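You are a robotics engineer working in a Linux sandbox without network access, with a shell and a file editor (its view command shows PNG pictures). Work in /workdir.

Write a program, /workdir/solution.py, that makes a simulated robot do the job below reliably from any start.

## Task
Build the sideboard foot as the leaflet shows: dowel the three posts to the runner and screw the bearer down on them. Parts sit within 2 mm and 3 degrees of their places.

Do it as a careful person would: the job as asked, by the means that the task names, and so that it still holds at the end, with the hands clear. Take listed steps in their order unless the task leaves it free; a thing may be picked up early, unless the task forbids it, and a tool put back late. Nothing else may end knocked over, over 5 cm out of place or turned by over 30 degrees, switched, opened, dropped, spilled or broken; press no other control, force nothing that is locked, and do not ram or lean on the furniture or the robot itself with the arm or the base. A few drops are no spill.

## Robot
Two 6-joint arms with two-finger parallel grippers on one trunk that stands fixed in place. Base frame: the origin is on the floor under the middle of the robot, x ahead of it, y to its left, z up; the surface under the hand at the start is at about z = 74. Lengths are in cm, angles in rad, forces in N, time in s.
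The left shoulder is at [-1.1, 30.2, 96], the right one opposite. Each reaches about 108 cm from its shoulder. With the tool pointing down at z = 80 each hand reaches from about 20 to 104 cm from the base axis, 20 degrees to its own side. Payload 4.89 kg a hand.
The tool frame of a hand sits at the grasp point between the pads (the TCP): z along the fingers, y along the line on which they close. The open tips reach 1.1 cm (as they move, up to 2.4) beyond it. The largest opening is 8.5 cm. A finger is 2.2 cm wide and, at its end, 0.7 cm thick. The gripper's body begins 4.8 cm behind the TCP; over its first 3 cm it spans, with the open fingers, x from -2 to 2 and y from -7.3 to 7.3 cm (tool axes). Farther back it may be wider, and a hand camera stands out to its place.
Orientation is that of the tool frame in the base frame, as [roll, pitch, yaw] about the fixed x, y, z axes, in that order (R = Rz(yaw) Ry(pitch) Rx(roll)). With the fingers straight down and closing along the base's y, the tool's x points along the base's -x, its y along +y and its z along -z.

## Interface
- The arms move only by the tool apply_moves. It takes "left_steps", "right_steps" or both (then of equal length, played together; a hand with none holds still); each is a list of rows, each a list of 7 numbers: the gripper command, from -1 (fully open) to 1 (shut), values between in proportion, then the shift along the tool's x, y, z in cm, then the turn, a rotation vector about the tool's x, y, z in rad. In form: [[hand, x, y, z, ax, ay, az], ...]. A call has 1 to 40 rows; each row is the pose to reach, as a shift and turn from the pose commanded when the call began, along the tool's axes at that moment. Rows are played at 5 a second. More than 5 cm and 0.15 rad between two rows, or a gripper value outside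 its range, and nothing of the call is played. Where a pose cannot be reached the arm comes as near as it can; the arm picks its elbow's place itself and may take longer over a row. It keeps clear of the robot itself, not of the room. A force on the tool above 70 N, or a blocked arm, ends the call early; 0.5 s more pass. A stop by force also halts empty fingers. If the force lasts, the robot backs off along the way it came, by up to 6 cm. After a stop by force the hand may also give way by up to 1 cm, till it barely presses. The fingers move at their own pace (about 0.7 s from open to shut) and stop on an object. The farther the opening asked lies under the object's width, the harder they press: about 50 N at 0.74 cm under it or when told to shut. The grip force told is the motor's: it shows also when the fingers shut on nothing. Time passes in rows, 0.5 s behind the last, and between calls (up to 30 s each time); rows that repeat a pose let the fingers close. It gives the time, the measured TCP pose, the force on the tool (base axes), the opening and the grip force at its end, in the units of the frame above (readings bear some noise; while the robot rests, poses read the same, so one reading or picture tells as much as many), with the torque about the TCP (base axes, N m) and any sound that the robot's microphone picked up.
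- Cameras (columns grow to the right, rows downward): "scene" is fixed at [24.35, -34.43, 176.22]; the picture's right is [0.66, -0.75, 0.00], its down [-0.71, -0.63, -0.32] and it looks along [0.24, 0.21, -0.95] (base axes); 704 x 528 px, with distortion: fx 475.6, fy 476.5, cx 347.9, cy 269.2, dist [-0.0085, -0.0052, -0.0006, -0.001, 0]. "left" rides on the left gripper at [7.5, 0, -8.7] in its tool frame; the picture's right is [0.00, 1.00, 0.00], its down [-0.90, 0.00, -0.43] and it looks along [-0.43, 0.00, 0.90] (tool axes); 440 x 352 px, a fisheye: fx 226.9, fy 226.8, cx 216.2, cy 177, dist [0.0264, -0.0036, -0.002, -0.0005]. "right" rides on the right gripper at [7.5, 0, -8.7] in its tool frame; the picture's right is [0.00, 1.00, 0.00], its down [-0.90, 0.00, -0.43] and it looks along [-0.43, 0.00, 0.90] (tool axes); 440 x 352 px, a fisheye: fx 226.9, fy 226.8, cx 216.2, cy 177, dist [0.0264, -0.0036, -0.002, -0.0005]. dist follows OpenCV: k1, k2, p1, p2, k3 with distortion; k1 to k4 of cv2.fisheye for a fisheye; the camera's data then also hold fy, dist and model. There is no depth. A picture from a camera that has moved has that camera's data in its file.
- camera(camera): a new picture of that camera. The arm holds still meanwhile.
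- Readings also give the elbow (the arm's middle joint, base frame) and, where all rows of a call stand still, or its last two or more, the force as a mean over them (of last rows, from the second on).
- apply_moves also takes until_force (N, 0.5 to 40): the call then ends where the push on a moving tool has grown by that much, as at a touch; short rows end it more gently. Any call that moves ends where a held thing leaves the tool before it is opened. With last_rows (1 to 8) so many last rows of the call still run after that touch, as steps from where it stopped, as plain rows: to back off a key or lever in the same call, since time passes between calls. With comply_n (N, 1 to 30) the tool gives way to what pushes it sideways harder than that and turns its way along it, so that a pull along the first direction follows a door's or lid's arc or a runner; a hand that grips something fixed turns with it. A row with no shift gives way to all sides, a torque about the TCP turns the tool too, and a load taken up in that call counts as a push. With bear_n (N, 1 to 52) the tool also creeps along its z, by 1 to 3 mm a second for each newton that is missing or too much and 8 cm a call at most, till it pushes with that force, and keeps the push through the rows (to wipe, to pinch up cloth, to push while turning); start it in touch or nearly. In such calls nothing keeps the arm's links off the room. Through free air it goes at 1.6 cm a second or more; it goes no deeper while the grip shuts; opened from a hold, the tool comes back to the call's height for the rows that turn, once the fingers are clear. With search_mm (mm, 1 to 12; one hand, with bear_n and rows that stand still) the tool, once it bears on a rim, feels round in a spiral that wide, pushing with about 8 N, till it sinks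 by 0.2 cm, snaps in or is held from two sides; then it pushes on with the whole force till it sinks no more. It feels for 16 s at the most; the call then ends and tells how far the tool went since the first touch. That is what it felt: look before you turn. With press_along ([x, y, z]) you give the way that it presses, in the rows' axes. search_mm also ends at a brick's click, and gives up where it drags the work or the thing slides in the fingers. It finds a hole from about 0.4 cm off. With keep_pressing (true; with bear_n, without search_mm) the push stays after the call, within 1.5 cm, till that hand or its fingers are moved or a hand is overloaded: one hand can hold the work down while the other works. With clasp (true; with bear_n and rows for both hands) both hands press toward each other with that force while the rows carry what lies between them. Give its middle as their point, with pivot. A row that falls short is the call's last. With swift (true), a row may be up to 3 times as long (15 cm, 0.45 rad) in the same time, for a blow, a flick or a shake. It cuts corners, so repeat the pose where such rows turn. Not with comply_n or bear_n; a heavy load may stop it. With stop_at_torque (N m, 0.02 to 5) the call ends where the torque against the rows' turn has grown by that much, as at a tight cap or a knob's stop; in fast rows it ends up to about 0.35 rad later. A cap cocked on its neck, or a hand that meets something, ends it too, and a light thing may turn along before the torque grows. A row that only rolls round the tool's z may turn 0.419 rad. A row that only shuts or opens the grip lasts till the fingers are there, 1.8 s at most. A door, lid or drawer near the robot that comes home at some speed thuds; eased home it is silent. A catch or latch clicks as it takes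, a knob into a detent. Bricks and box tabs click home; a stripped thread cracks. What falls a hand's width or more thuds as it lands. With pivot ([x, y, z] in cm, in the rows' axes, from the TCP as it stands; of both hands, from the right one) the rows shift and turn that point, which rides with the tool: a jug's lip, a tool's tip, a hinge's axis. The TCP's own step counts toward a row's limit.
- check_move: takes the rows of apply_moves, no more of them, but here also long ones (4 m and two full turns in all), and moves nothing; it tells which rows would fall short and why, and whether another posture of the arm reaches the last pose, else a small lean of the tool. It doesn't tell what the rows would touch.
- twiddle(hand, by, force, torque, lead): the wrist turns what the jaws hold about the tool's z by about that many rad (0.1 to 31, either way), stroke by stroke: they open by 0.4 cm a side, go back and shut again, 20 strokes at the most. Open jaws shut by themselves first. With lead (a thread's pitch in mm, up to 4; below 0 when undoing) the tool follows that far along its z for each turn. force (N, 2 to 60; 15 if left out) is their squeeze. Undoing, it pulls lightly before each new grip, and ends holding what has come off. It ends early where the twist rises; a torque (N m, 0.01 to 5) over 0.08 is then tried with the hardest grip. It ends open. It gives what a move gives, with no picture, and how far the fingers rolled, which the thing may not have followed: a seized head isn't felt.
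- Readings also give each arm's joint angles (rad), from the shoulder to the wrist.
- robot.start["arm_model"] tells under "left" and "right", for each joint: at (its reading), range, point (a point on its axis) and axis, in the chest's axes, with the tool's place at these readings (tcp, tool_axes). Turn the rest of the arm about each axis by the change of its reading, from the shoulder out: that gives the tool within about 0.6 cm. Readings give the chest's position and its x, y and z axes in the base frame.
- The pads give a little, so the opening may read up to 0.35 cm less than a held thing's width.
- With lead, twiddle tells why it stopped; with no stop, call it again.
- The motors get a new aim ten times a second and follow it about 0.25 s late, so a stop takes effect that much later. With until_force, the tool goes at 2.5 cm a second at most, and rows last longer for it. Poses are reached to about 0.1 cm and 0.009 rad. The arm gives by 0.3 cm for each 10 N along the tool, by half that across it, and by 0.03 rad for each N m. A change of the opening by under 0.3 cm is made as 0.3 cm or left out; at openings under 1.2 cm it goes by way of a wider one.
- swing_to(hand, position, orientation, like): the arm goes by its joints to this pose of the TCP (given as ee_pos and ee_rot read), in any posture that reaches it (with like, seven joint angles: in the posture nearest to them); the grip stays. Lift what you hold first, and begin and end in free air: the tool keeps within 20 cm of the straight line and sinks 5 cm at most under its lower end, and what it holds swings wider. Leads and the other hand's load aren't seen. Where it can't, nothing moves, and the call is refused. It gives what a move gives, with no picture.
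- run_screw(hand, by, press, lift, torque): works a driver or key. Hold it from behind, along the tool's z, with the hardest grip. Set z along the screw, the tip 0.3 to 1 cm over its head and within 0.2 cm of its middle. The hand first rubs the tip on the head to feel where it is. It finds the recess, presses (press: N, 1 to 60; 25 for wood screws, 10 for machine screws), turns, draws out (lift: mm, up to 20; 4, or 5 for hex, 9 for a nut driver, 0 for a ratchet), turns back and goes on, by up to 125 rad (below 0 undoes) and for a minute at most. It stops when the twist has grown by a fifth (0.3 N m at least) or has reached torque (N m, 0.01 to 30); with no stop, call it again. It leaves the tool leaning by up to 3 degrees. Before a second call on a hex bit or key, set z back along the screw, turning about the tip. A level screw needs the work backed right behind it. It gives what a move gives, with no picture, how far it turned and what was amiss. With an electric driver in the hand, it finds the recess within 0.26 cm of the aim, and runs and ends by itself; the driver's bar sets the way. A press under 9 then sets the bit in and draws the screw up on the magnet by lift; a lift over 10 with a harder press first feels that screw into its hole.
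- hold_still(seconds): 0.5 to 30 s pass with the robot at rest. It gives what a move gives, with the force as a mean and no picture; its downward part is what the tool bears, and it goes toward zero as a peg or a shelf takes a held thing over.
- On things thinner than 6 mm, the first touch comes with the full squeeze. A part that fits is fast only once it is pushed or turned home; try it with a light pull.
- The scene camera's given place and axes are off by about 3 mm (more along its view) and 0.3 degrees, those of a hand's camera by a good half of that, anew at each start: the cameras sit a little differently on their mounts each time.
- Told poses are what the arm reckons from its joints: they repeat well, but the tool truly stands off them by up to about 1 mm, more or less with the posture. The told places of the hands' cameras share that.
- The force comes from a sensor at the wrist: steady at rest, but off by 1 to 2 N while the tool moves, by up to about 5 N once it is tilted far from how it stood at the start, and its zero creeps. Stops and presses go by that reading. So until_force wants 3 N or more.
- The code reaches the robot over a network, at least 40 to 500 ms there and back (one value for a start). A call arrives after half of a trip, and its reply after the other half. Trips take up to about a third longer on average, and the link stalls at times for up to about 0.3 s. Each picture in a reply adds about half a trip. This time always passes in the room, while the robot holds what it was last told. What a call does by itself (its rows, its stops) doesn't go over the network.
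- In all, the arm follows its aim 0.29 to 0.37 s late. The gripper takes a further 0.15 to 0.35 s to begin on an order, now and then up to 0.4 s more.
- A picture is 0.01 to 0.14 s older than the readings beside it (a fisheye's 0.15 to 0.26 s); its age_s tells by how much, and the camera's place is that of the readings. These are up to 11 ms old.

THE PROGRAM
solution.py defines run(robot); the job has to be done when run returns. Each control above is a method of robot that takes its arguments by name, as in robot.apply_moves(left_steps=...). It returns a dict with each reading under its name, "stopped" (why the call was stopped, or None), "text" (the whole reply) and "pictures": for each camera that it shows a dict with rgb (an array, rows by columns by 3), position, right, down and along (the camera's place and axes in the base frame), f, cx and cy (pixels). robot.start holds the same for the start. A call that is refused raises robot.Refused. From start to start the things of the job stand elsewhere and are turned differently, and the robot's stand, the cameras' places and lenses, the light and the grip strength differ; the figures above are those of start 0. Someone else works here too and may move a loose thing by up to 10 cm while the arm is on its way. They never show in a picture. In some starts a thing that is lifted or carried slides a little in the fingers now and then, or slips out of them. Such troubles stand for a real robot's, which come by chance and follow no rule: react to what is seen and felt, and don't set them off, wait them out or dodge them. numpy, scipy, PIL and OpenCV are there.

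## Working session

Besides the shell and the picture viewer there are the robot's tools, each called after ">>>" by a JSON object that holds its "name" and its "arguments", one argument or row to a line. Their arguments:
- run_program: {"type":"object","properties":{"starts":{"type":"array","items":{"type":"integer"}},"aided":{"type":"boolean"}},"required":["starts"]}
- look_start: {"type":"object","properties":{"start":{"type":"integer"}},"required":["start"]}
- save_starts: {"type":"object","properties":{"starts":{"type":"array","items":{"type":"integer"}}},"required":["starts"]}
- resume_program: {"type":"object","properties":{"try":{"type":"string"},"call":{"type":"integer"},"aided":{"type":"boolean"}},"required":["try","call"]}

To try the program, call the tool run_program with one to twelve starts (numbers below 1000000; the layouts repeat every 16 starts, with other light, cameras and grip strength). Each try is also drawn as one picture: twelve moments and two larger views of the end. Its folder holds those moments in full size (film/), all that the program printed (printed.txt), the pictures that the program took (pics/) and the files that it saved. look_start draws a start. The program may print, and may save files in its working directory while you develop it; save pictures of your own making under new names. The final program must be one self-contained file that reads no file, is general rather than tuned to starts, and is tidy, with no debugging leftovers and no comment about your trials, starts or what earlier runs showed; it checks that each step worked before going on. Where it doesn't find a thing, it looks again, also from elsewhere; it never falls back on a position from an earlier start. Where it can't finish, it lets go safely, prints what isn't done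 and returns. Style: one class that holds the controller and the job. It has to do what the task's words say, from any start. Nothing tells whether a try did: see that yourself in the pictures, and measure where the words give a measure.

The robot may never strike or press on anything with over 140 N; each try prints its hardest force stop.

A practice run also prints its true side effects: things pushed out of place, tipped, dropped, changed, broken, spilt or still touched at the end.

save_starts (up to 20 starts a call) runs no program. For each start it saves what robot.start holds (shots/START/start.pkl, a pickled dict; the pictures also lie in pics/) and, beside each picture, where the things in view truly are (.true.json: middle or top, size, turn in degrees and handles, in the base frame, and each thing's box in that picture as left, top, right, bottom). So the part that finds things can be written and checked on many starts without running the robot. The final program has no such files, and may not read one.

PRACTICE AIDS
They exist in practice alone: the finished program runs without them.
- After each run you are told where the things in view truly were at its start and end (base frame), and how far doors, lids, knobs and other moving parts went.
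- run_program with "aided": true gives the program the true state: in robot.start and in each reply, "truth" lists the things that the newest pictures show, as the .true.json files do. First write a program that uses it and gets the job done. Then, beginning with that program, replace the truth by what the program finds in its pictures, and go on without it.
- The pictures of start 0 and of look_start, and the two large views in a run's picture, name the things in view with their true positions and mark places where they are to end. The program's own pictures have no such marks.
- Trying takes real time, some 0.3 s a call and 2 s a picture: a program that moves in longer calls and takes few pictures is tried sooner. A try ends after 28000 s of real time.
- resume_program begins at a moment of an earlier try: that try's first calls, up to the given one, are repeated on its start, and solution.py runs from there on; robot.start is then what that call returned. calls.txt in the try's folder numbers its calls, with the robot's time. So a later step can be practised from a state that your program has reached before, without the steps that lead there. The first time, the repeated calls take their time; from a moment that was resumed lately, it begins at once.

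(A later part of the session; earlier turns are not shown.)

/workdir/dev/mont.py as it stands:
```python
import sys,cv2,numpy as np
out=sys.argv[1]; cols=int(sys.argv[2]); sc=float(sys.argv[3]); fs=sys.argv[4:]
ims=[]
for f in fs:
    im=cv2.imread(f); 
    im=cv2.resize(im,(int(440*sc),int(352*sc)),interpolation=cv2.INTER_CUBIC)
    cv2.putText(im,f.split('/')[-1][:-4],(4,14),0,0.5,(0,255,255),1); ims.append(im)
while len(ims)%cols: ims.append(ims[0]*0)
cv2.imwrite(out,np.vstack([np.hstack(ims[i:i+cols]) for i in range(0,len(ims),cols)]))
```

>>> {"name": "run_program", "arguments": {
  "starts": [96,97,98,99,100,101,102,103],
  "aided": true
}}

```text
start 96: the program ran to its end; ended at 60 s after 42 calls; force stops 0; side effects: none; picture: runs/004_start96/film.png
truly, at the start (base frame, cm): foot runner middle [54.1, -9.4, 75.3], turned -82.0 degrees; wide post middle [39.3, 14.7, 77.0], turned -159.0 degrees; narrow post middle [60.5, 13.6, 77.0], turned 122.0 degrees; wide post middle [70.4, 13.9, 77.0], turned -167.0 degrees; foot bearer middle [40.1, -17.4, 74.9], turned -81.0 degrees; wooden dowel middle [45.6, -37.5, 77.8], turned -99.0 degrees; wooden dowel middle [45.2, -40.4, 77.8], turned -99.0 degrees; wood screw middle [44.7, -43.4, 76.6], turned -99.0 degrees; wooden dowel middle [44.1, -46.3, 77.8], turned -99.0 degrees; wood screw middle [48.6, -38.0, 76.6], turned -99.0 degrees; wooden dowel middle [48.1, -40.9, 77.8], turned -99.0 degrees; wooden dowel middle [47.6, -43.9, 77.8], turned -99.0 degrees; wood screw middle [47.2, -46.8, 76.6], turned -99.0 degrees; cross screwdriver middle [66.6, -34.5, 84.1], turned -115.0 degrees; electric cross screwdriver middle [70.0, -26.8, 89.9], turned -115.0 degrees; way bar (green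 end pushed in: it drives in; red: o middle [69.6, -26.6, 84.8], slid to 0.5 (shut -0.5, open 0.5)
truly, at the end (base frame, cm): foot runner middle [54.1, -9.4, 75.3], turned -82.0 degrees; wide post middle [39.3, 14.7, 77.0], turned -159.0 degrees; narrow post middle [60.5, 13.6, 77.0], turned 122.0 degrees; wide post middle [70.4, 13.9, 77.0], turned -167.0 degrees; foot bearer middle [40.1, -17.4, 74.9], turned -81.0 degrees; wooden dowel middle [45.6, -37.5, 77.8], turned -99.0 degrees; wooden dowel middle [45.2, -40.4, 77.8], turned -99.0 degrees; wood screw middle [44.7, -43.4, 76.6], turned -99.0 degrees; wooden dowel middle [44.1, -46.3, 77.8], turned -99.0 degrees; wood screw middle [48.6, -38.0, 76.6], turned -99.0 degrees; wooden dowel middle [48.1, -40.9, 77.8], turned -99.0 degrees; wooden dowel middle [47.6, -43.9, 77.8], turned -99.0 degrees; wood screw middle [47.2, -46.8, 76.6], turned -99.0 degrees; screw stand middle [46.4, -42.1, 75.9], turned -99.0 degrees; cross screwdriver middle [66.6, -34.5, 84.1], turned -115.0 degrees; tool block middle [68.3, -30.7, 77.5], turned -115.0 degrees
truly, parts that move: way bar (green end pushed in: it drives in; red: o slides from -5 (shut) to 5 (open) mm: 5 at the start, 5 to 5 on the way, 5 at the end

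start 97: the program ran to its end; ended at 58 s after 42 calls; force stops 0; side effects: none; picture: runs/004_start97/film.png
truly, at the start (base frame, cm): foot runner middle [52.6, -7.9, 75.3], turned -74.0 degrees; wide post middle [51.7, 26.5, 77.0], turned 177.0 degrees; narrow post middle [38.1, 18.8, 77.0], turned 166.0 degrees; wide post middle [59.7, 20.8, 77.0], turned -172.0 degrees; foot bearer middle [39.7, -5.2, 74.9], turned -93.0 degrees; wooden dowel middle [34.3, -30.1, 77.8], turned -97.0 degrees; wooden dowel middle [33.9, -33.1, 77.8], turned -97.0 degrees; wood screw middle [33.6, -36.1, 76.6], turned -97.0 degrees; wooden dowel middle [33.2, -39.0, 77.8], turned -97.0 degrees; wood screw middle [37.3, -30.5, 76.6], turned -97.0 degrees; wooden dowel middle [36.9, -33.4, 77.8], turned -97.0 degrees; wooden dowel middle [36.5, -36.4, 77.8], turned -97.0 degrees; wood screw middle [36.2, -39.4, 76.6], turned -97.0 degrees; electric cross screwdriver middle [58.3, -37.5, 89.9], turned -127.0 degrees; cross screwdriver middle [53.3, -44.2, 84.1], turned -127.0 degrees; way bar (green end pushed in: it drives in; red: o middle [57.9, -37.2, 84.8], slid to 0.5 (shut -0.5, open 0.5)
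truly, at the end (base frame, cm): foot runner middle [52.6, -7.9, 75.3], turned -74.0 degrees; wide post middle [51.7, 26.5, 77.0], turned 177.0 degrees; narrow post middle [38.1, 18.8, 77.0], turned 166.0 degrees; wide post middle [59.7, 20.8, 77.0], turned -172.0 degrees; foot bearer middle [39.7, -5.2, 74.9], turned -93.0 degrees; wooden dowel middle [34.3, -30.1, 77.8], turned -97.0 degrees; wooden dowel middle [33.9, -33.1, 77.8], turned -97.0 degrees; wood screw middle [33.6, -36.1, 76.6], turned -97.0 degrees; wooden dowel middle [33.2, -39.0, 77.8], turned -97.0 degrees; wood screw middle [37.3, -30.5, 76.6], turned -97.0 degrees; wooden dowel middle [36.9, -33.4, 77.8], turned -97.0 degrees; wooden dowel middle [36.5, -36.4, 77.8], turned -97.0 degrees; wood screw middle [36.2, -39.4, 76.6], turned -97.0 degrees; screw stand middle [35.2, -34.7, 75.9], turned -97.0 degrees; cross screwdriver middle [53.3, -44.2, 84.1], turned -127.0 degrees; tool block middle [55.8, -40.9, 77.5], turned -127.0 degrees
truly, parts that move: way bar (green end pushed in: it drives in; red: o slides from -5 (shut) to 5 (open) mm: 5 at the start, 5 to 5 on the way, 5 at the end; electric cross screwdriver shaft turns from 0 (shut) to 360 (open) degrees: -0 at the start, -0 to -0 on the way, -0 at the end

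start 98: the program ran to its end; ended at 57 s after 42 calls; force stops 0; side effects: none; picture: runs/004_start98/film.png
truly, at the start (base frame, cm): foot runner middle [54.4, -9.3, 75.3], turned -78.0 degrees; wide post middle [42.5, 16.7, 77.0], turned 173.0 degrees; narrow post middle [36.2, 13.7, 77.0], turned 161.0 degrees; wide post middle [57.2, 14.2, 77.0], turned 144.0 degrees; foot bearer middle [41.0, -8.0, 74.9], turned -79.0 degrees; wooden dowel middle [40.4, -34.2, 77.8], turned -126.0 degrees; wooden dowel middle [38.7, -36.7, 77.8], turned -126.0 degrees; wood screw middle [36.9, -39.1, 76.6], turned -126.0 degrees; wooden dowel middle [35.1, -41.5, 77.8], turned -126.0 degrees; wood screw middle [42.9, -36.0, 76.6], turned -126.0 degrees; wooden dowel middle [41.1, -38.4, 77.8], turned -126.0 degrees; wooden dowel middle [39.3, -40.9, 77.8], turned -126.0 degrees; wood screw middle [37.6, -43.3, 76.6], turned -126.0 degrees; electric cross screwdriver middle [62.0, -36.4, 89.9], turned -124.0 degrees; cross screwdriver middle [57.4, -43.4, 84.1], turned -124.0 degrees; way bar (green end pushed in: it drives in; red: o middle [61.6, -36.2, 84.8], slid to 0.5 (shut -0.5, open 0.5)
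truly, at the end (base frame, cm): foot runner middle [54.4, -9.3, 75.3], turned -78.0 degrees; wide post middle [42.5, 16.7, 77.0], turned 173.0 degrees; narrow post middle [36.2, 13.7, 77.0], turned 161.0 degrees; wide post middle [57.2, 14.2, 77.0], turned 144.0 degrees; foot bearer middle [41.0, -8.0, 74.9], turned -79.0 degrees; wooden dowel middle [40.4, -34.2, 77.8], turned -126.0 degrees; wooden dowel middle [38.7, -36.7, 77.8], turned -126.0 degrees; wood screw middle [36.9, -39.1, 76.6], turned -126.0 degrees; wooden dowel middle [35.1, -41.5, 77.8], turned -126.0 degrees; wood screw middle [42.9, -36.0, 76.6], turned -126.0 degrees; wooden dowel middle [41.1, -38.4, 77.8], turned -126.0 degrees; wooden dowel middle [39.3, -40.9, 77.8], turned -126.0 degrees; wood screw middle [37.6, -43.3, 76.6], turned -126.0 degrees; screw stand middle [39.0, -38.8, 75.9], turned -126.0 degrees; cross screwdriver middle [57.4, -43.4, 84.1], turned -124.0 degrees; tool block middle [59.7, -40.0, 77.5], turned -124.0 degrees
truly, parts that move: way bar (green end pushed in: it drives in; red: o slides from -5 (shut) to 5 (open) mm: 5 at the start, 5 to 5 on the way, 5 at the end; electric cross screwdriver shaft turns from 0 (shut) to 360 (open) degrees: -0 at the start, -0 to -0 on the way, -0 at the end

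start 99: the program ran to its end; ended at 57 s after 42 calls; force stops 0; side effects: none; picture: runs/004_start99/film.png
truly, at the start (base frame, cm): foot runner middle [43.1, -3.6, 75.3], turned -92.0 degrees; wide post middle [33.5, 26.8, 77.0], turned 158.0 degrees; narrow post middle [53.1, 19.1, 77.0], turned 120.0 degrees; wide post middle [52.3, 28.2, 77.0], turned 158.0 degrees; foot bearer middle [31.3, -10.3, 74.9], turned -78.0 degrees; wooden dowel middle [32.2, -31.8, 77.8], turned -72.0 degrees; wooden dowel middle [33.2, -34.7, 77.8], turned -72.0 degrees; wood screw middle [34.2, -37.5, 76.6], turned -72.0 degrees; wooden dowel middle [35.1, -40.4, 77.8], turned -72.0 degrees; wood screw middle [35.1, -30.9, 76.6], turned -72.0 degrees; wooden dowel middle [36.0, -33.7, 77.8], turned -72.0 degrees; wooden dowel middle [37.0, -36.6, 77.8], turned -72.0 degrees; wood screw middle [38.0, -39.4, 76.6], turned -72.0 degrees; electric cross screwdriver middle [48.0, -36.9, 89.9], turned -83.0 degrees; cross screwdriver middle [49.2, -45.2, 84.1], turned -83.0 degrees; way bar (green end pushed in: it drives in; red: o middle [47.5, -37.0, 84.8], slid to 0.5 (shut -0.5, open 0.5)
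truly, at the end (base frame, cm): foot runner middle [43.1, -3.6, 75.3], turned -92.0 degrees; wide post middle [33.5, 26.8, 77.0], turned 158.0 degrees; narrow post middle [53.1, 19.1, 77.0], turned 120.0 degrees; wide post middle [52.3, 28.2, 77.0], turned 158.0 degrees; foot bearer middle [31.3, -10.3, 74.9], turned -78.0 degrees; wooden dowel middle [32.2, -31.8, 77.8], turned -72.0 degrees; wooden dowel middle [33.2, -34.7, 77.8], turned -72.0 degrees; wood screw middle [34.2, -37.5, 76.6], turned -72.0 degrees; wooden dowel middle [35.1, -40.4, 77.8], turned -72.0 degrees; wood screw middle [35.1, -30.9, 76.6], turned -72.0 degrees; wooden dowel middle [36.0, -33.7, 77.8], turned -72.0 degrees; wooden dowel middle [37.0, -36.6, 77.8], turned -72.0 degrees; wood screw middle [38.0, -39.4, 76.6], turned -72.0 degrees; screw stand middle [35.1, -35.6, 75.9], turned -72.0 degrees; tool block middle [48.6, -41.1, 77.5], turned -83.0 degrees; cross screwdriver middle [49.2, -45.2, 84.1], turned -83.0 degrees
truly, parts that move: way bar (green end pushed in: it drives in; red: o slides from -5 (shut) to 5 (open) mm: 5 at the start, 5 to 5 on the way, 5 at the end; electric cross screwdriver shaft turns from 0 (shut) to 360 (open) degrees: -0 at the start, -0 to -0 on the way, -0 at the end

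start 100: the program ran to its end; ended at 66 s after 42 calls; force stops 0; side effects: none; picture: runs/004_start100/film.png
truly, at the start (base frame, cm): foot runner middle [46.2, -6.7, 75.3], turned -103.0 degrees; wide post middle [40.2, 26.0, 77.0], turned 147.0 degrees; narrow post middle [30.0, 14.4, 77.0], turned 133.0 degrees; wide post middle [62.8, 15.2, 77.0], turned 167.0 degrees; foot bearer middle [27.5, -17.3, 74.9], turned -92.0 degrees; wooden dowel middle [39.5, -32.5, 77.8], turned -62.0 degrees; wooden dowel middle [40.9, -35.2, 77.8], turned -62.0 degrees; wood screw middle [42.4, -37.8, 76.6], turned -62.0 degrees; wooden dowel middle [43.7, -40.5, 77.8], turned -62.0 degrees; wood screw middle [42.2, -31.1, 76.6], turned -62.0 degrees; wooden dowel middle [43.6, -33.8, 77.8], turned -62.0 degrees; wooden dowel middle [45.0, -36.4, 77.8], turned -62.0 degrees; cross screwdriver middle [61.1, -33.7, 84.1], turned -101.0 degrees; electric cross screwdriver middle [62.5, -25.4, 89.9], turned -101.0 degrees; screw stand middle [42.9, -35.8, 75.9], turned -62.0 degrees; way bar (green end pushed in: it drives in; red: o middle [62.1, -25.4, 84.8], slid to 0.5 (shut -0.5, open 0.5)
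truly, at the end (base frame, cm): foot runner middle [46.2, -6.7, 75.3], turned -103.0 degrees; wide post middle [40.2, 26.0, 77.0], turned 147.0 degrees; narrow post middle [30.0, 14.4, 77.0], turned 133.0 degrees; wide post middle [62.8, 15.2, 77.0], turned 167.0 degrees; foot bearer middle [27.5, -17.3, 74.9], turned -92.0 degrees; wooden dowel middle [39.5, -32.5, 77.8], turned -62.0 degrees; wooden dowel middle [40.9, -35.2, 77.8], turned -62.0 degrees; wood screw middle [42.4, -37.8, 76.6], turned -62.0 degrees; wooden dowel middle [43.7, -40.5, 77.8], turned -62.0 degrees; wood screw middle [42.2, -31.1, 76.6], turned -62.0 degrees; wooden dowel middle [43.6, -33.8, 77.8], turned -62.0 degrees; wooden dowel middle [45.0, -36.4, 77.8], turned -62.0 degrees; wood screw middle [46.4, -39.1, 76.6], turned -62.0 degrees; screw stand middle [42.9, -35.8, 75.9], turned -62.0 degrees; tool block middle [61.9, -29.7, 77.5], turned -101.0 degrees; striped model door middle [43.7, 42.5, 79.5], turned -90.0 degrees
truly, parts that move: way bar (green end pushed in: it drives in; red: o slides from -5 (shut) to 5 (open) mm: 5 at the start, 5 to 5 on the way, 5 at the end; electric cross screwdriver shaft turns from 0 (shut) to 360 (open) degrees: -0 at the start, -0 to -0 on the way, -0 at the end

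start 101: the program ran to its end; ended at 64 s after 42 calls; force stops 0; side effects: none; picture: runs/004_start101/film.png
truly, at the start (base frame, cm): foot runner middle [49.8, -6.0, 75.3], turned -94.0 degrees; wide post middle [42.8, 24.5, 77.0], turned 179.0 degrees; narrow post middle [56.9, 23.7, 77.0], turned -178.0 degrees; wide post middle [67.6, 11.7, 77.0], turned 158.0 degrees; foot bearer middle [37.3, -2.6, 74.9], turned -79.0 degrees; wooden dowel middle [33.8, -32.1, 77.8], turned -85.0 degrees; wooden dowel middle [34.1, -35.1, 77.8], turned -85.0 degrees; wood screw middle [34.4, -38.1, 76.6], turned -85.0 degrees; wooden dowel middle [34.6, -41.1, 77.8], turned -85.0 degrees; wood screw middle [36.9, -31.9, 76.6], turned -85.0 degrees; wooden dowel middle [37.1, -34.9, 77.8], turned -85.0 degrees; wooden dowel middle [37.3, -37.8, 77.8], turned -85.0 degrees; wood screw middle [37.6, -40.8, 76.6], turned -85.0 degrees; electric cross screwdriver middle [53.7, -36.7, 89.9], turned -114.0 degrees; cross screwdriver middle [50.3, -44.4, 84.1], turned -114.0 degrees; way bar (green end pushed in: it drives in; red: o middle [53.3, -36.5, 84.8], slid to 0.5 (shut -0.5, open 0.5)
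truly, at the end (base frame, cm): foot runner middle [49.8, -6.0, 75.3], turned -94.0 degrees; wide post middle [42.8, 24.5, 77.0], turned 179.0 degrees; narrow post middle [56.9, 23.7, 77.0], turned -178.0 degrees; wide post middle [67.6, 11.7, 77.0], turned 158.0 degrees; foot bearer middle [37.3, -2.6, 74.9], turned -79.0 degrees; wooden dowel middle [33.8, -32.1, 77.8], turned -85.0 degrees; wooden dowel middle [34.1, -35.1, 77.8], turned -85.0 degrees; wood screw middle [34.4, -38.1, 76.6], turned -85.0 degrees; wooden dowel middle [34.6, -41.1, 77.8], turned -85.0 degrees; wood screw middle [36.9, -31.9, 76.6], turned -85.0 degrees; wooden dowel middle [37.1, -34.9, 77.8], turned -85.0 degrees; wooden dowel middle [37.3, -37.8, 77.8], turned -85.0 degrees; wood screw middle [37.6, -40.8, 76.6], turned -85.0 degrees; screw stand middle [35.7, -36.5, 75.9], turned -85.0 degrees; cross screwdriver middle [50.3, -44.4, 84.1], turned -114.0 degrees; way bar (green end pushed in: it drives in; red: o middle [53.3, -36.5, 84.8], slid to 0.5 (shut -0.5, open 0.5)
truly, parts that move: way bar (green end pushed in: it drives in; red: o slides from -5 (shut) to 5 (open) mm: 5 at the start, 5 to 5 on the way, 5 at the end

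start 102: the program ran to its end; ended at 78 s after 42 calls; force stops 0; side effects: none; picture: runs/004_start102/film.png
truly, at the start (base frame, cm): foot runner middle [49.5, -1.4, 75.3], turned -87.0 degrees; wide post middle [30.9, 25.4, 77.0], turned -166.0 degrees; narrow post middle [41.7, 15.8, 77.0], turned 145.0 degrees; wide post middle [56.5, 22.8, 77.0], turned -152.0 degrees; foot bearer middle [29.8, -4.4, 74.9], turned -84.0 degrees; wooden dowel middle [36.8, -28.1, 77.8], turned -121.0 degrees; wooden dowel middle [35.2, -30.7, 77.8], turned -121.0 degrees; wood screw middle [33.7, -33.3, 76.6], turned -121.0 degrees; wooden dowel middle [32.1, -35.8, 77.8], turned -121.0 degrees; wood screw middle [39.4, -29.7, 76.6], turned -121.0 degrees; wooden dowel middle [37.8, -32.2, 77.8], turned -121.0 degrees; wooden dowel middle [36.2, -34.8, 77.8], turned -121.0 degrees; wood screw middle [34.7, -37.4, 76.6], turned -121.0 degrees; cross screwdriver middle [61.9, -35.3, 84.1], turned -81.0 degrees; electric cross screwdriver middle [60.5, -27.1, 89.9], turned -81.0 degrees; way bar (green end pushed in: it drives in; red: o middle [60.1, -27.1, 84.8], slid to 0.5 (shut -0.5, open 0.5)
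truly, at the end (base frame, cm): foot runner middle [49.5, -1.4, 75.3], turned -87.0 degrees; wide post middle [30.9, 25.4, 77.0], turned -166.0 degrees; narrow post middle [41.7, 15.8, 77.0], turned 145.0 degrees; wide post middle [56.5, 22.8, 77.0], turned -152.0 degrees; foot bearer middle [29.8, -4.4, 74.9], turned -84.0 degrees; wooden dowel middle [36.8, -28.1, 77.8], turned -121.0 degrees; wooden dowel middle [35.2, -30.7, 77.8], turned -121.0 degrees; wood screw middle [33.7, -33.3, 76.6], turned -121.0 degrees; wooden dowel middle [32.1, -35.8, 77.8], turned -121.0 degrees; wood screw middle [39.4, -29.7, 76.6], turned -121.0 degrees; wooden dowel middle [37.8, -32.2, 77.8], turned -121.0 degrees; wooden dowel middle [36.2, -34.8, 77.8], turned -121.0 degrees; wood screw middle [34.7, -37.4, 76.6], turned -121.0 degrees; screw stand middle [35.7, -32.8, 75.9], turned -121.0 degrees; tool block middle [61.3, -31.3, 77.5], turned -81.0 degrees; electric cross screwdriver middle [60.5, -27.1, 89.9], turned -81.0 degrees
truly, parts that move: way bar (green end pushed in: it drives in; red: o slides from -5 (shut) to 5 (open) mm: 5 at the start, 5 to 5 on the way, 5 at the end; electric cross screwdriver shaft turns from 0 (shut) to 360 (open) degrees: -0 at the start, -0 to -0 on the way, -0 at the end

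start 103: the program ran to its end; ended at 62 s after 42 calls; force stops 0; side effects: none; picture: runs/004_start103/film.png
truly, at the start (base frame, cm): foot runner middle [47.6, -8.2, 75.3], turned -75.0 degrees; wide post middle [34.4, 21.4, 77.0], turned -168.0 degrees; narrow post middle [43.9, 14.4, 77.0], turned 174.0 degrees; wide post middle [50.7, 24.5, 77.0], turned 170.0 degrees; foot bearer middle [33.5, -1.7, 74.9], turned -83.0 degrees; wooden dowel middle [32.5, -25.8, 77.8], turned -97.0 degrees; wooden dowel middle [32.2, -28.8, 77.8], turned -97.0 degrees; wood screw middle [31.9, -31.8, 76.6], turned -97.0 degrees; wooden dowel middle [31.5, -34.7, 77.8], turned -97.0 degrees; wood screw middle [35.5, -26.2, 76.6], turned -97.0 degrees; wooden dowel middle [35.2, -29.1, 77.8], turned -97.0 degrees; wooden dowel middle [34.8, -32.1, 77.8], turned -97.0 degrees; wood screw middle [34.5, -35.1, 76.6], turned -97.0 degrees; cross screwdriver middle [47.1, -42.6, 84.1], turned -73.0 degrees; electric cross screwdriver middle [44.5, -34.6, 89.9], turned -73.0 degrees; foot leaflet middle [70.2, 0.6, 87.3], turned -89.0 degrees
truly, at the end (base frame, cm): foot runner middle [47.6, -8.2, 75.3], turned -75.0 degrees; wide post middle [34.4, 21.4, 77.0], turned -168.0 degrees; narrow post middle [43.9, 14.4, 77.0], turned 174.0 degrees; wide post middle [50.7, 24.5, 77.0], turned 170.0 degrees; foot bearer middle [33.5, -1.7, 74.9], turned -83.0 degrees; wooden dowel middle [32.5, -25.8, 77.8], turned -97.0 degrees; wooden dowel middle [32.2, -28.8, 77.8], turned -97.0 degrees; wood screw middle [31.9, -31.8, 76.6], turned -97.0 degrees; wooden dowel middle [31.5, -34.7, 77.8], turned -97.0 degrees; wood screw middle [35.5, -26.2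, 76.6], turned -97.0 degrees; wooden dowel middle [35.2, -29.1, 77.8], turned -97.0 degrees; wooden dowel middle [34.8, -32.1, 77.8], turned -97.0 degrees; wood screw middle [34.5, -35.1, 76.6], turned -97.0 degrees; screw stand middle [33.5, -30.4, 75.9], turned -97.0 degrees; electric cross screwdriver shaft middle [44.6, -34.6, 79.5], turned to -0.0 degrees (shut 0.0, open 360.0); tool block middle [45.9, -38.7, 77.5], turned -73.0 degrees
truly, parts that move: way bar (green end pushed in: it drives in; red: o slides from -5 (shut) to 5 (open) mm: 5 at the start, 5 to 5 on the way, 5 at the end; electric cross screwdriver shaft turns from 0 (shut) to 360 (open) degrees: -0 at the start, -0 to -0 on the way, -0 at the end
```

```bash
ls /workdir/runs
```

```text
002_start6
003_start5
004_start100
004_start101
004_start102
004_start103
004_start96
004_start97
004_start98
004_start99
```

>>> {"name": "run_program", "arguments": {
  "starts": [104,105,106,108,109,111],
  "aided": true
}}

```text
start 104: the program ran to its end; ended at 74 s after 42 calls; force stops 0; side effects: none; picture: runs/005_start104/film.png
truly, at the start (base frame, cm): foot runner middle [47.9, -4.4, 75.3], turned -89.0 degrees; wide post middle [32.7, 19.2, 77.0], turned -172.0 degrees; narrow post middle [47.1, 21.4, 77.0], turned 156.0 degrees; wide post middle [39.6, 17.6, 77.0], turned 169.0 degrees; foot bearer middle [31.6, -5.7, 74.9], turned -86.0 degrees; wooden dowel middle [37.3, -31.3, 77.8], turned -82.0 degrees; wooden dowel middle [37.7, -34.3, 77.8], turned -82.0 degrees; wood screw middle [38.1, -37.3, 76.6], turned -82.0 degrees; wooden dowel middle [38.5, -40.2, 77.8], turned -82.0 degrees; wood screw middle [40.3, -30.9, 76.6], turned -82.0 degrees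; wooden dowel middle [40.7, -33.9, 77.8], turned -82.0 degrees; wooden dowel middle [41.1, -36.8, 77.8], turned -82.0 degrees; wood screw middle [41.5, -39.8, 76.6], turned -82.0 degrees; cross screwdriver middle [59.9, -28.0, 84.1], turned -76.0 degrees; foot leaflet middle [78.6, 1.4, 87.3], turned -84.0 degrees; electric cross screwdriver middle [57.7, -19.9, 89.9], turned -76.0 degrees
truly, at the end (base frame, cm): foot runner middle [47.9, -4.4, 75.3], turned -89.0 degrees; wide post middle [32.7, 19.2, 77.0], turned -172.0 degrees; narrow post middle [47.1, 21.4, 77.0], turned 156.0 degrees; wide post middle [39.6, 17.6, 77.0], turned 169.0 degrees; foot bearer middle [31.6, -5.7, 74.9], turned -86.0 degrees; wooden dowel middle [37.3, -31.3, 77.8], turned -82.0 degrees; wooden dowel middle [37.7, -34.3, 77.8], turned -82.0 degrees; wood screw middle [38.1, -37.3, 76.6], turned -82.0 degrees; wooden dowel middle [38.5, -40.2, 77.8], turned -82.0 degrees; wood screw middle [40.3, -30.9, 76.6], turned -82.0 degrees; wooden dowel middle [40.7, -33.9, 77.8], turned -82.0 degrees; wooden dowel middle [41.1, -36.8, 77.8], turned -82.0 degrees; wood screw middle [41.5, -39.8, 76.6], turned -82.0 degrees; screw stand middle [39.4, -35.5, 75.9], turned -82.0 degrees; tool block middle [58.9, -24.1, 77.5], turned -76.0 degrees; way bar (green end pushed in: it drives in; red: o middle [57.3, -20.1, 84.8], slid to 0.5 (shut -0.5, open 0.5)
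truly, parts that move: way bar (green end pushed in: it drives in; red: o slides from -5 (shut) to 5 (open) mm: 5 at the start, 5 to 5 on the way, 5 at the end; electric cross screwdriver shaft turns from 0 (shut) to 360 (open) degrees: -0 at the start, -0 to -0 on the way, -0 at the end

start 105: the program ran to its end; ended at 73 s after 42 calls; force stops 0; side effects: none; picture: runs/005_start105/film.png
truly, at the start (base frame, cm): foot runner middle [42.9, -5.2, 75.3], turned -90.0 degrees; wide post middle [40.7, 17.4, 77.0], turned 167.0 degrees; narrow post middle [33.6, 18.7, 77.0], turned 146.0 degrees; wide post middle [49.9, 27.1, 77.0], turned 173.0 degrees; foot bearer middle [31.5, -1.7, 74.9], turned -86.0 degrees; wooden dowel middle [35.3, -26.9, 77.8], turned -88.0 degrees; wooden dowel middle [35.4, -29.9, 77.8], turned -88.0 degrees; wood screw middle [35.5, -32.9, 76.6], turned -88.0 degrees; wooden dowel middle [35.5, -35.9, 77.8], turned -88.0 degrees; wood screw middle [38.3, -26.9, 76.6], turned -88.0 degrees; wooden dowel middle [38.4, -29.8, 77.8], turned -88.0 degrees; wooden dowel middle [38.5, -32.8, 77.8], turned -88.0 degrees; wood screw middle [38.6, -35.8, 76.6], turned -88.0 degrees; electric cross screwdriver middle [56.8, -31.0, 89.9], turned -75.0 degrees; cross screwdriver middle [59.0, -39.1, 84.1], turned -75.0 degrees; way bar (green end pushed in: it drives in; red: o middle [56.3, -31.2, 84.8], slid to 0.5 (shut -0.5, open 0.5)
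truly, at the end (base frame, cm): foot runner middle [42.9, -5.2, 75.3], turned -90.0 degrees; wide post middle [40.7, 17.4, 77.0], turned 167.0 degrees; narrow post middle [33.6, 18.7, 77.0], turned 146.0 degrees; wide post middle [49.9, 27.1, 77.0], turned 173.0 degrees; foot bearer middle [31.5, -1.7, 74.9], turned -86.0 degrees; wooden dowel middle [35.3, -26.9, 77.8], turned -88.0 degrees; wooden dowel middle [35.4, -29.9, 77.8], turned -88.0 degrees; wood screw middle [35.5, -32.9, 76.6], turned -88.0 degrees; wooden dowel middle [35.5, -35.9, 77.8], turned -88.0 degrees; wood screw middle [38.3, -26.9, 76.6], turned -88.0 degrees; wooden dowel middle [38.4, -29.8, 77.8], turned -88.0 degrees; wooden dowel middle [38.5, -32.8, 77.8], turned -88.0 degrees; wood screw middle [38.6, -35.8, 76.6], turned -88.0 degrees; screw stand middle [36.9, -31.4, 75.9], turned -88.0 degrees; electric cross screwdriver middle [56.8, -31.0, 89.9], turned -75.0 degrees; tool block middle [57.9, -35.1, 77.5], turned -75.0 degrees
truly, parts that move: way bar (green end pushed in: it drives in; red: o slides from -5 (shut) to 5 (open) mm: 5 at the start, 5 to 5 on the way, 5 at the end; electric cross screwdriver shaft turns from 0 (shut) to 360 (open) degrees: -0 at the start, -0 to -0 on the way, -0 at the end

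start 106: the program ran to its end; ended at 62 s after 42 calls; force stops 0; side effects: none; picture: runs/005_start106/film.png
truly, at the start (base frame, cm): foot runner middle [47.8, -1.4, 75.3], turned -91.0 degrees; wide post middle [36.8, 26.7, 77.0], turned 151.0 degrees; narrow post middle [50.4, 25.3, 77.0], turned 122.0 degrees; wide post middle [59.4, 12.4, 77.0], turned 148.0 degrees; foot bearer middle [33.4, 0.6, 74.9], turned -114.0 degrees; wooden dowel middle [37.2, -20.9, 77.8], turned -91.0 degrees; wooden dowel middle [37.2, -23.9, 77.8], turned -91.0 degrees; wood screw middle [37.2, -27.0, 76.6], turned -91.0 degrees; wooden dowel middle [37.1, -29.9, 77.8], turned -91.0 degrees; wood screw middle [40.2, -21.0, 76.6], turned -91.0 degrees; wooden dowel middle [40.2, -24.0, 77.8], turned -91.0 degrees; wooden dowel middle [40.2, -27.0, 77.8], turned -91.0 degrees; wood screw middle [40.2, -30.0, 76.6], turned -91.0 degrees; cross screwdriver middle [62.6, -35.7, 84.1], turned -95.0 degrees; electric cross screwdriver middle [63.2, -27.4, 89.9], turned -95.0 degrees; way bar (green end pushed in: it drives in; red: o middle [62.8, -27.3, 84.8], slid to 0.5 (shut -0.5, open 0.5)
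truly, at the end (base frame, cm): foot runner middle [47.8, -1.4, 75.3], turned -91.0 degrees; wide post middle [36.8, 26.7, 77.0], turned 151.0 degrees; narrow post middle [50.4, 25.3, 77.0], turned 122.0 degrees; wide post middle [59.4, 12.4, 77.0], turned 148.0 degrees; foot bearer middle [33.4, 0.6, 74.9], turned -114.0 degrees; wooden dowel middle [37.2, -20.9, 77.8], turned -91.0 degrees; wooden dowel middle [37.2, -23.9, 77.8], turned -91.0 degrees; wood screw middle [37.2, -27.0, 76.6], turned -91.0 degrees; wooden dowel middle [37.1, -29.9, 77.8], turned -91.0 degrees; wood screw middle [40.2, -21.0, 76.6], turned -91.0 degrees; wooden dowel middle [40.2, -24.0, 77.8], turned -91.0 degrees; wooden dowel middle [40.2, -27.0, 77.8], turned -91.0 degrees; wood screw middle [40.2, -30.0, 76.6], turned -91.0 degrees; screw stand middle [38.7, -25.5, 75.9], turned -91.0 degrees; tool block middle [63.0, -31.6, 77.5], turned -95.0 degrees; narrow back panel middle [54.2, 47.5, 79.5], turned -90.0 degrees
truly, parts that move: way bar (green end pushed in: it drives in; red: o slides from -5 (shut) to 5 (open) mm: 5 at the start, 5 to 5 on the way, 5 at the end; electric cross screwdriver shaft turns from 0 (shut) to 360 (open) degrees: -0 at the start, -0 to -0 on the way, -0 at the end

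start 108: the program ran to its end; ended at 68 s after 42 calls; force stops 0; side effects: none; picture: runs/005_start108/film.png
truly, at the start (base frame, cm): foot runner middle [56.1, -17.6, 75.3], turned -100.0 degrees; wide post middle [46.5, 15.3, 77.0], turned -177.0 degrees; narrow post middle [54.4, 18.5, 77.0], turned 138.0 degrees; wide post middle [62.3, 11.7, 77.0], turned 175.0 degrees; foot bearer middle [41.4, -10.1, 74.9], turned -74.0 degrees; wooden dowel middle [44.9, -43.2, 77.8], turned -122.0 degrees; wooden dowel middle [43.3, -45.8, 77.8], turned -122.0 degrees; wood screw middle [41.7, -48.4, 76.6], turned -122.0 degrees; wooden dowel middle [40.1, -50.9, 77.8], turned -122.0 degrees; wood screw middle [47.4, -44.8, 76.6], turned -122.0 degrees; wooden dowel middle [45.8, -47.3, 77.8], turned -122.0 degrees; wooden dowel middle [44.2, -49.9, 77.8], turned -122.0 degrees; wood screw middle [42.7, -52.5, 76.6], turned -122.0 degrees; screw stand middle [43.8, -47.8, 75.9], turned -122.0 degrees; foot leaflet middle [82.4, -1.3, 87.3], turned -87.0 degrees; cross screwdriver middle [70.5, -46.7, 84.1], turned -85.0 degrees
truly, at the end (base frame, cm): foot runner middle [56.1, -17.6, 75.3], turned -100.0 degrees; wide post middle [46.5, 15.3, 77.0], turned -177.0 degrees; narrow post middle [54.4, 18.5, 77.0], turned 138.0 degrees; wide post middle [62.3, 11.7, 77.0], turned 175.0 degrees; foot bearer middle [41.4, -10.1, 74.9], turned -74.0 degrees; wooden dowel middle [44.9, -43.2, 77.8], turned -122.0 degrees; wooden dowel middle [43.3, -45.8, 77.8], turned -122.0 degrees; wood screw middle [41.7, -48.4, 76.6], turned -122.0 degrees; wooden dowel middle [40.1, -50.9, 77.8], turned -122.0 degrees; wood screw middle [47.4,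 -44.8, 76.6], turned -122.0 degrees; wooden dowel middle [45.8, -47.3, 77.8], turned -122.0 degrees; wooden dowel middle [44.2, -49.9, 77.8], turned -122.0 degrees; wood screw middle [42.7, -52.5, 76.6], turned -122.0 degrees; screw stand middle [43.8, -47.8, 75.9], turned -122.0 degrees; cross screwdriver middle [70.5, -46.7, 84.1], turned -85.0 degrees; way bar (green end pushed in: it drives in; red: o middle [69.2, -38.4, 84.8], slid to 0.5 (shut -0.5, open 0.5)
truly, parts that move: way bar (green end pushed in: it drives in; red: o slides from -5 (shut) to 5 (open) mm: 5 at the start, 5 to 5 on the way, 5 at the end; electric cross screwdriver shaft turns from 0 (shut) to 360 (open) degrees: -0 at the start, -0 to -0 on the way, -0 at the end

start 109: the program ran to its end; ended at 64 s after 42 calls; force stops 0; side effects: none; picture: runs/005_start109/film.png
truly, at the start (base frame, cm): foot runner middle [54.6, -14.4, 75.3], turned -72.0 degrees; wide post middle [40.3, 16.0, 77.0], turned 179.0 degrees; narrow post middle [47.9, 14.4, 77.0], turned 131.0 degrees; wide post middle [70.2, 13.4, 77.0], turned 154.0 degrees; foot bearer middle [38.9, -9.7, 74.9], turned -80.0 degrees; wooden dowel middle [32.7, -36.3, 77.8], turned -94.0 degrees; wooden dowel middle [32.5, -39.3, 77.8], turned -94.0 degrees; wood screw middle [32.3, -42.3, 76.6], turned -94.0 degrees; wooden dowel middle [32.0, -45.2, 77.8], turned -94.0 degrees; wood screw middle [35.7, -36.5, 76.6], turned -94.0 degrees; wooden dowel middle [35.4, -39.4, 77.8], turned -94.0 degrees; wooden dowel middle [35.2, -42.4, 77.8], turned -94.0 degrees; wood screw middle [35.1, -45.4, 76.6], turned -94.0 degrees; electric cross screwdriver middle [55.7, -42.8, 89.9], turned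 -65.0 degrees; way bar (green end pushed in: it drives in; red: o middle [55.3, -43.0, 84.8], slid to 0.5 (shut -0.5, open 0.5); cross screwdriver middle [59.3, -50.4, 84.1], turned -65.0 degrees
truly, at the end (base frame, cm): foot runner middle [54.6, -14.4, 75.3], turned -72.0 degrees; wide post middle [40.3, 16.0, 77.0], turned 179.0 degrees; narrow post middle [47.9, 14.4, 77.0], turned 131.0 degrees; wide post middle [70.2, 13.4, 77.0], turned 154.0 degrees; foot bearer middle [38.9, -9.7, 74.9], turned -80.0 degrees; wooden dowel middle [32.7, -36.3, 77.8], turned -94.0 degrees; wooden dowel middle [32.5, -39.3, 77.8], turned -94.0 degrees; wood screw middle [32.3, -42.3, 76.6], turned -94.0 degrees; wooden dowel middle [32.0, -45.2, 77.8], turned -94.0 degrees; wood screw middle [35.7, -36.5, 76.6], turned -94.0 degrees; wooden dowel middle [35.4, -39.4, 77.8], turned -94.0 degrees; wooden dowel middle [35.2, -42.4, 77.8], turned -94.0 degrees; wood screw middle [35.1, -45.4, 76.6], turned -94.0 degrees; screw stand middle [33.8, -40.8, 75.9], turned -94.0 degrees; way bar (green end pushed in: it drives in; red: o middle [55.3, -43.0, 84.8], slid to 0.5 (shut -0.5, open 0.5); electric cross screwdriver shaft middle [55.7, -42.8, 79.5], turned to -0.0 degrees (shut 0.0, open 360.0)
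truly, parts that move: way bar (green end pushed in: it drives in; red: o slides from -5 (shut) to 5 (open) mm: 5 at the start, 5 to 5 on the way, 5 at the end; electric cross screwdriver shaft turns from 0 (shut) to 360 (open) degrees: -0 at the start, -0 to -0 on the way, -0 at the end

start 111: the program ran to its end; ended at 63 s after 42 calls; force stops 0; side effects: none; picture: runs/005_start111/film.png
truly, at the start (base frame, cm): foot runner middle [50.9, -6.4, 75.3], turned -92.0 degrees; wide post middle [36.6, 23.7, 77.0], turned -170.0 degrees; narrow post middle [53.4, 26.3, 77.0], turned 168.0 degrees; wide post middle [59.9, 17.5, 77.0], turned 153.0 degrees; foot bearer middle [32.3, -4.8, 74.9], turned -108.0 degrees; wooden dowel middle [32.3, -27.3, 77.8], turned -74.0 degrees; wooden dowel middle [33.1, -30.2, 77.8], turned -74.0 degrees; wood screw middle [34.0, -33.1, 76.6], turned -74.0 degrees; wooden dowel middle [34.8, -35.9, 77.8], turned -74.0 degrees; wood screw middle [35.2, -26.4, 76.6], turned -74.0 degrees; wooden dowel middle [36.0, -29.3, 77.8], turned -74.0 degrees; wooden dowel middle [36.9, -32.2, 77.8], turned -74.0 degrees; wood screw middle [37.7, -35.1, 76.6], turned -74.0 degrees; electric cross screwdriver middle [54.2, -35.1, 89.9], turned -80.0 degrees; cross screwdriver middle [55.8, -43.3, 84.1], turned -80.0 degrees; way bar (green end pushed in: it drives in; red: o middle [53.7, -35.2, 84.8], slid to 0.5 (shut -0.5, open 0.5)
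truly, at the end (base frame, cm): foot runner middle [50.9, -6.4, 75.3], turned -92.0 degrees; wide post middle [36.6, 23.7, 77.0], turned -170.0 degrees; narrow post middle [53.4, 26.3, 77.0], turned 168.0 degrees; wide post middle [59.9, 17.5, 77.0], turned 153.0 degrees; foot bearer middle [32.3, -4.8, 74.9], turned -108.0 degrees; wooden dowel middle [32.3, -27.3, 77.8], turned -74.0 degrees; wooden dowel middle [33.1, -30.2, 77.8], turned -74.0 degrees; wood screw middle [34.0, -33.1, 76.6], turned -74.0 degrees; wooden dowel middle [34.8, -35.9, 77.8], turned -74.0 degrees; wood screw middle [35.2, -26.4, 76.6], turned -74.0 degrees; wooden dowel middle [36.0, -29.3, 77.8], turned -74.0 degrees; wooden dowel middle [36.9, -32.2, 77.8], turned -74.0 degrees; wood screw middle [37.7, -35.1, 76.6], turned -74.0 degrees; screw stand middle [35.0, -31.2, 75.9], turned -74.0 degrees; tool block middle [55.0, -39.3, 77.5], turned -80.0 degrees; cross screwdriver middle [55.8, -43.3, 84.1], turned -80.0 degrees
truly, parts that move: way bar (green end pushed in: it drives in; red: o slides from -5 (shut) to 5 (open) mm: 5 at the start, 5 to 5 on the way, 5 at the end; electric cross screwdriver shaft turns from 0 (shut) to 360 (open) degrees: -0 at the start, -0 to -0 on the way, -0 at the end
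```

```bash
cd /workdir/runs; python3 /workdir/dev/mont.py /workdir/pics/a.png 4 1.0 004_start{96,99,100,103}/s{L1,L2,R1,R2}.png
```

```text
(no output)
```

View /workdir/pics/a.png

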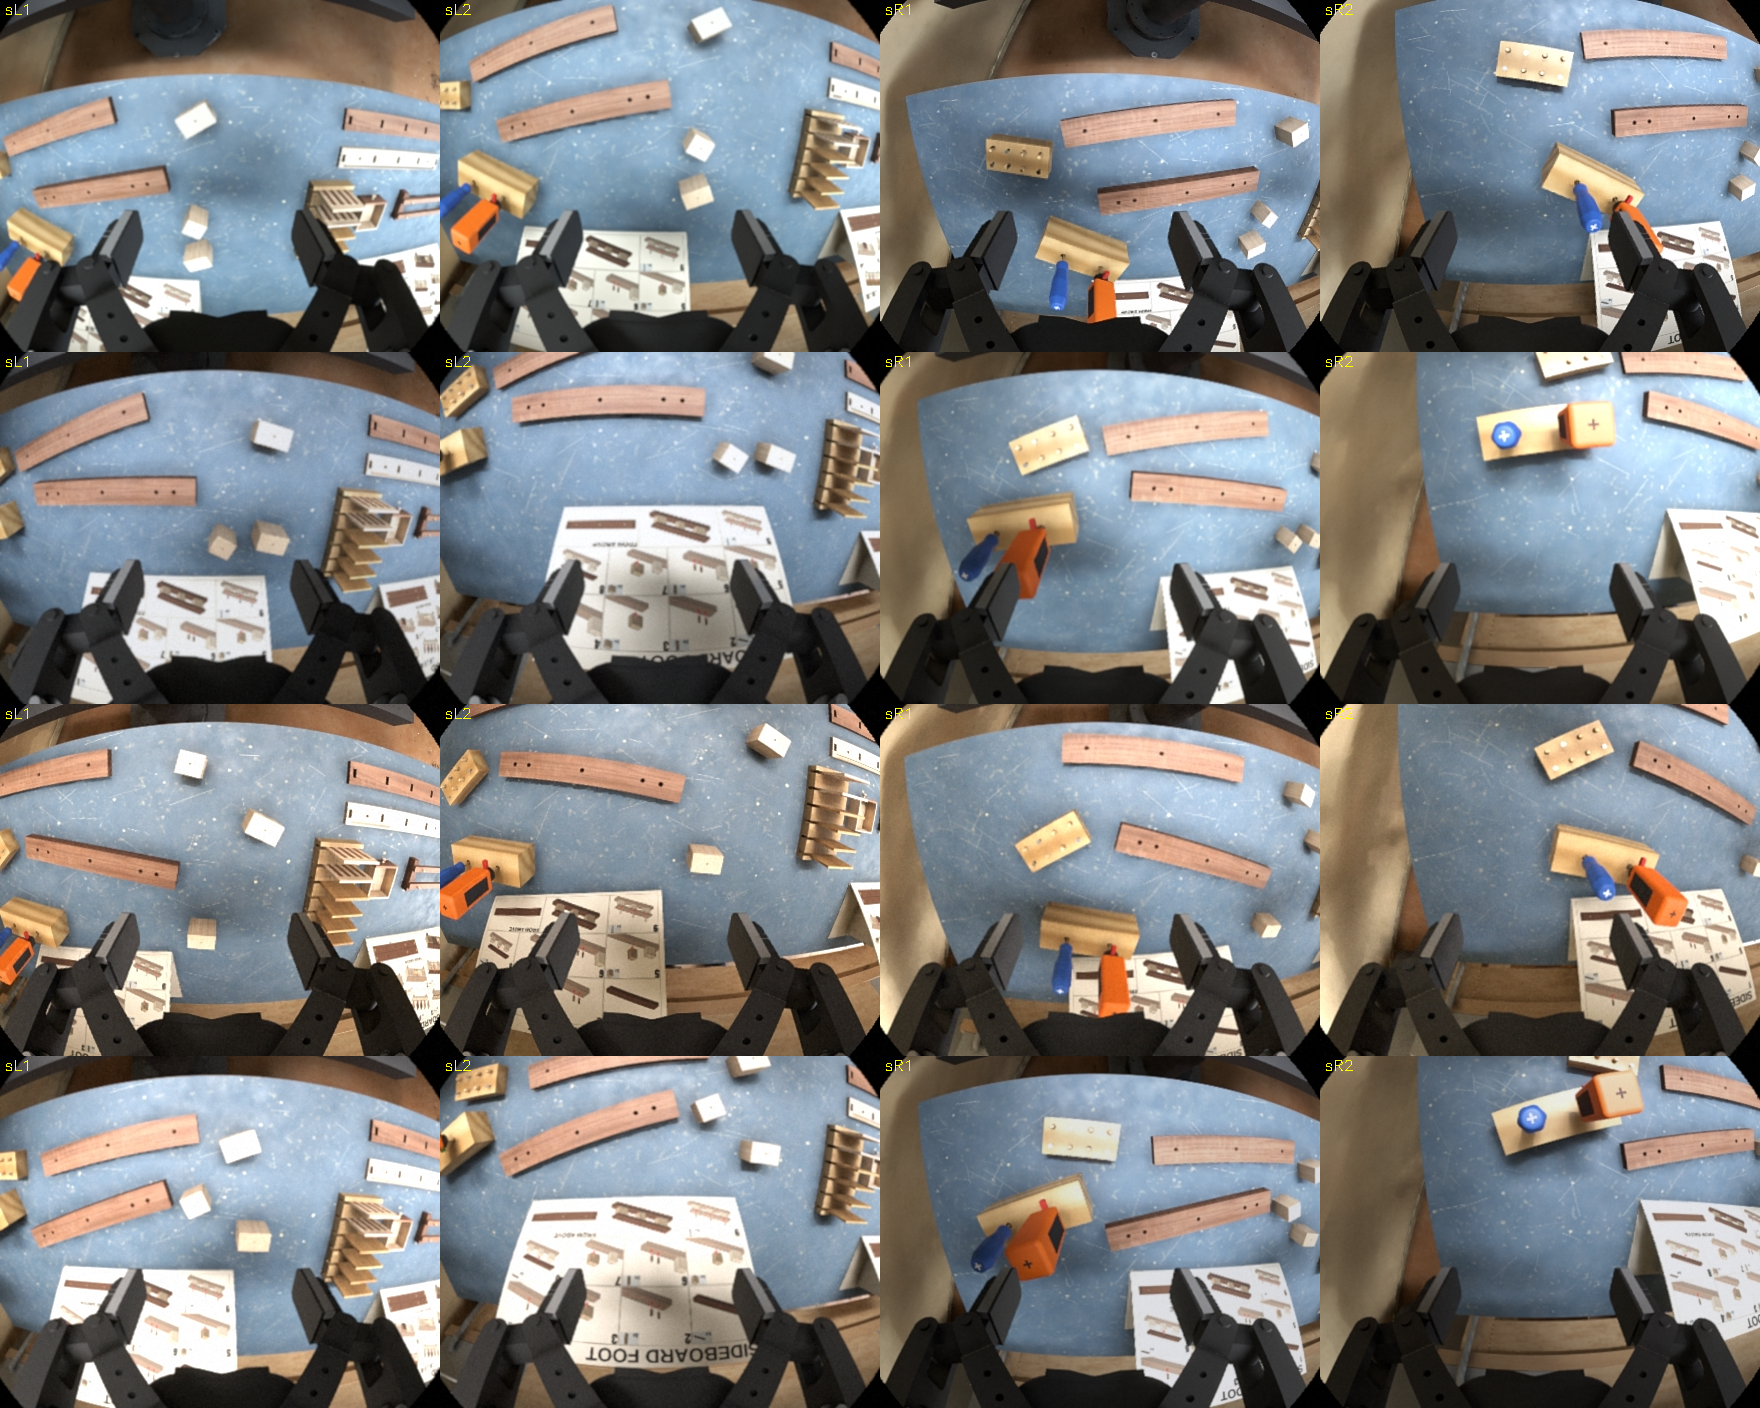

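```bash
cd /workdir/runs; python3 /workdir/dev/mont.py /workdir/pics/a.png 4 0.9 004_start{98,103}/{post1,drv,runR1,stand1}.png 005_start{104,106,111}/{post2,drv,bearer,stand0}.png
```

```text
(no output)
```

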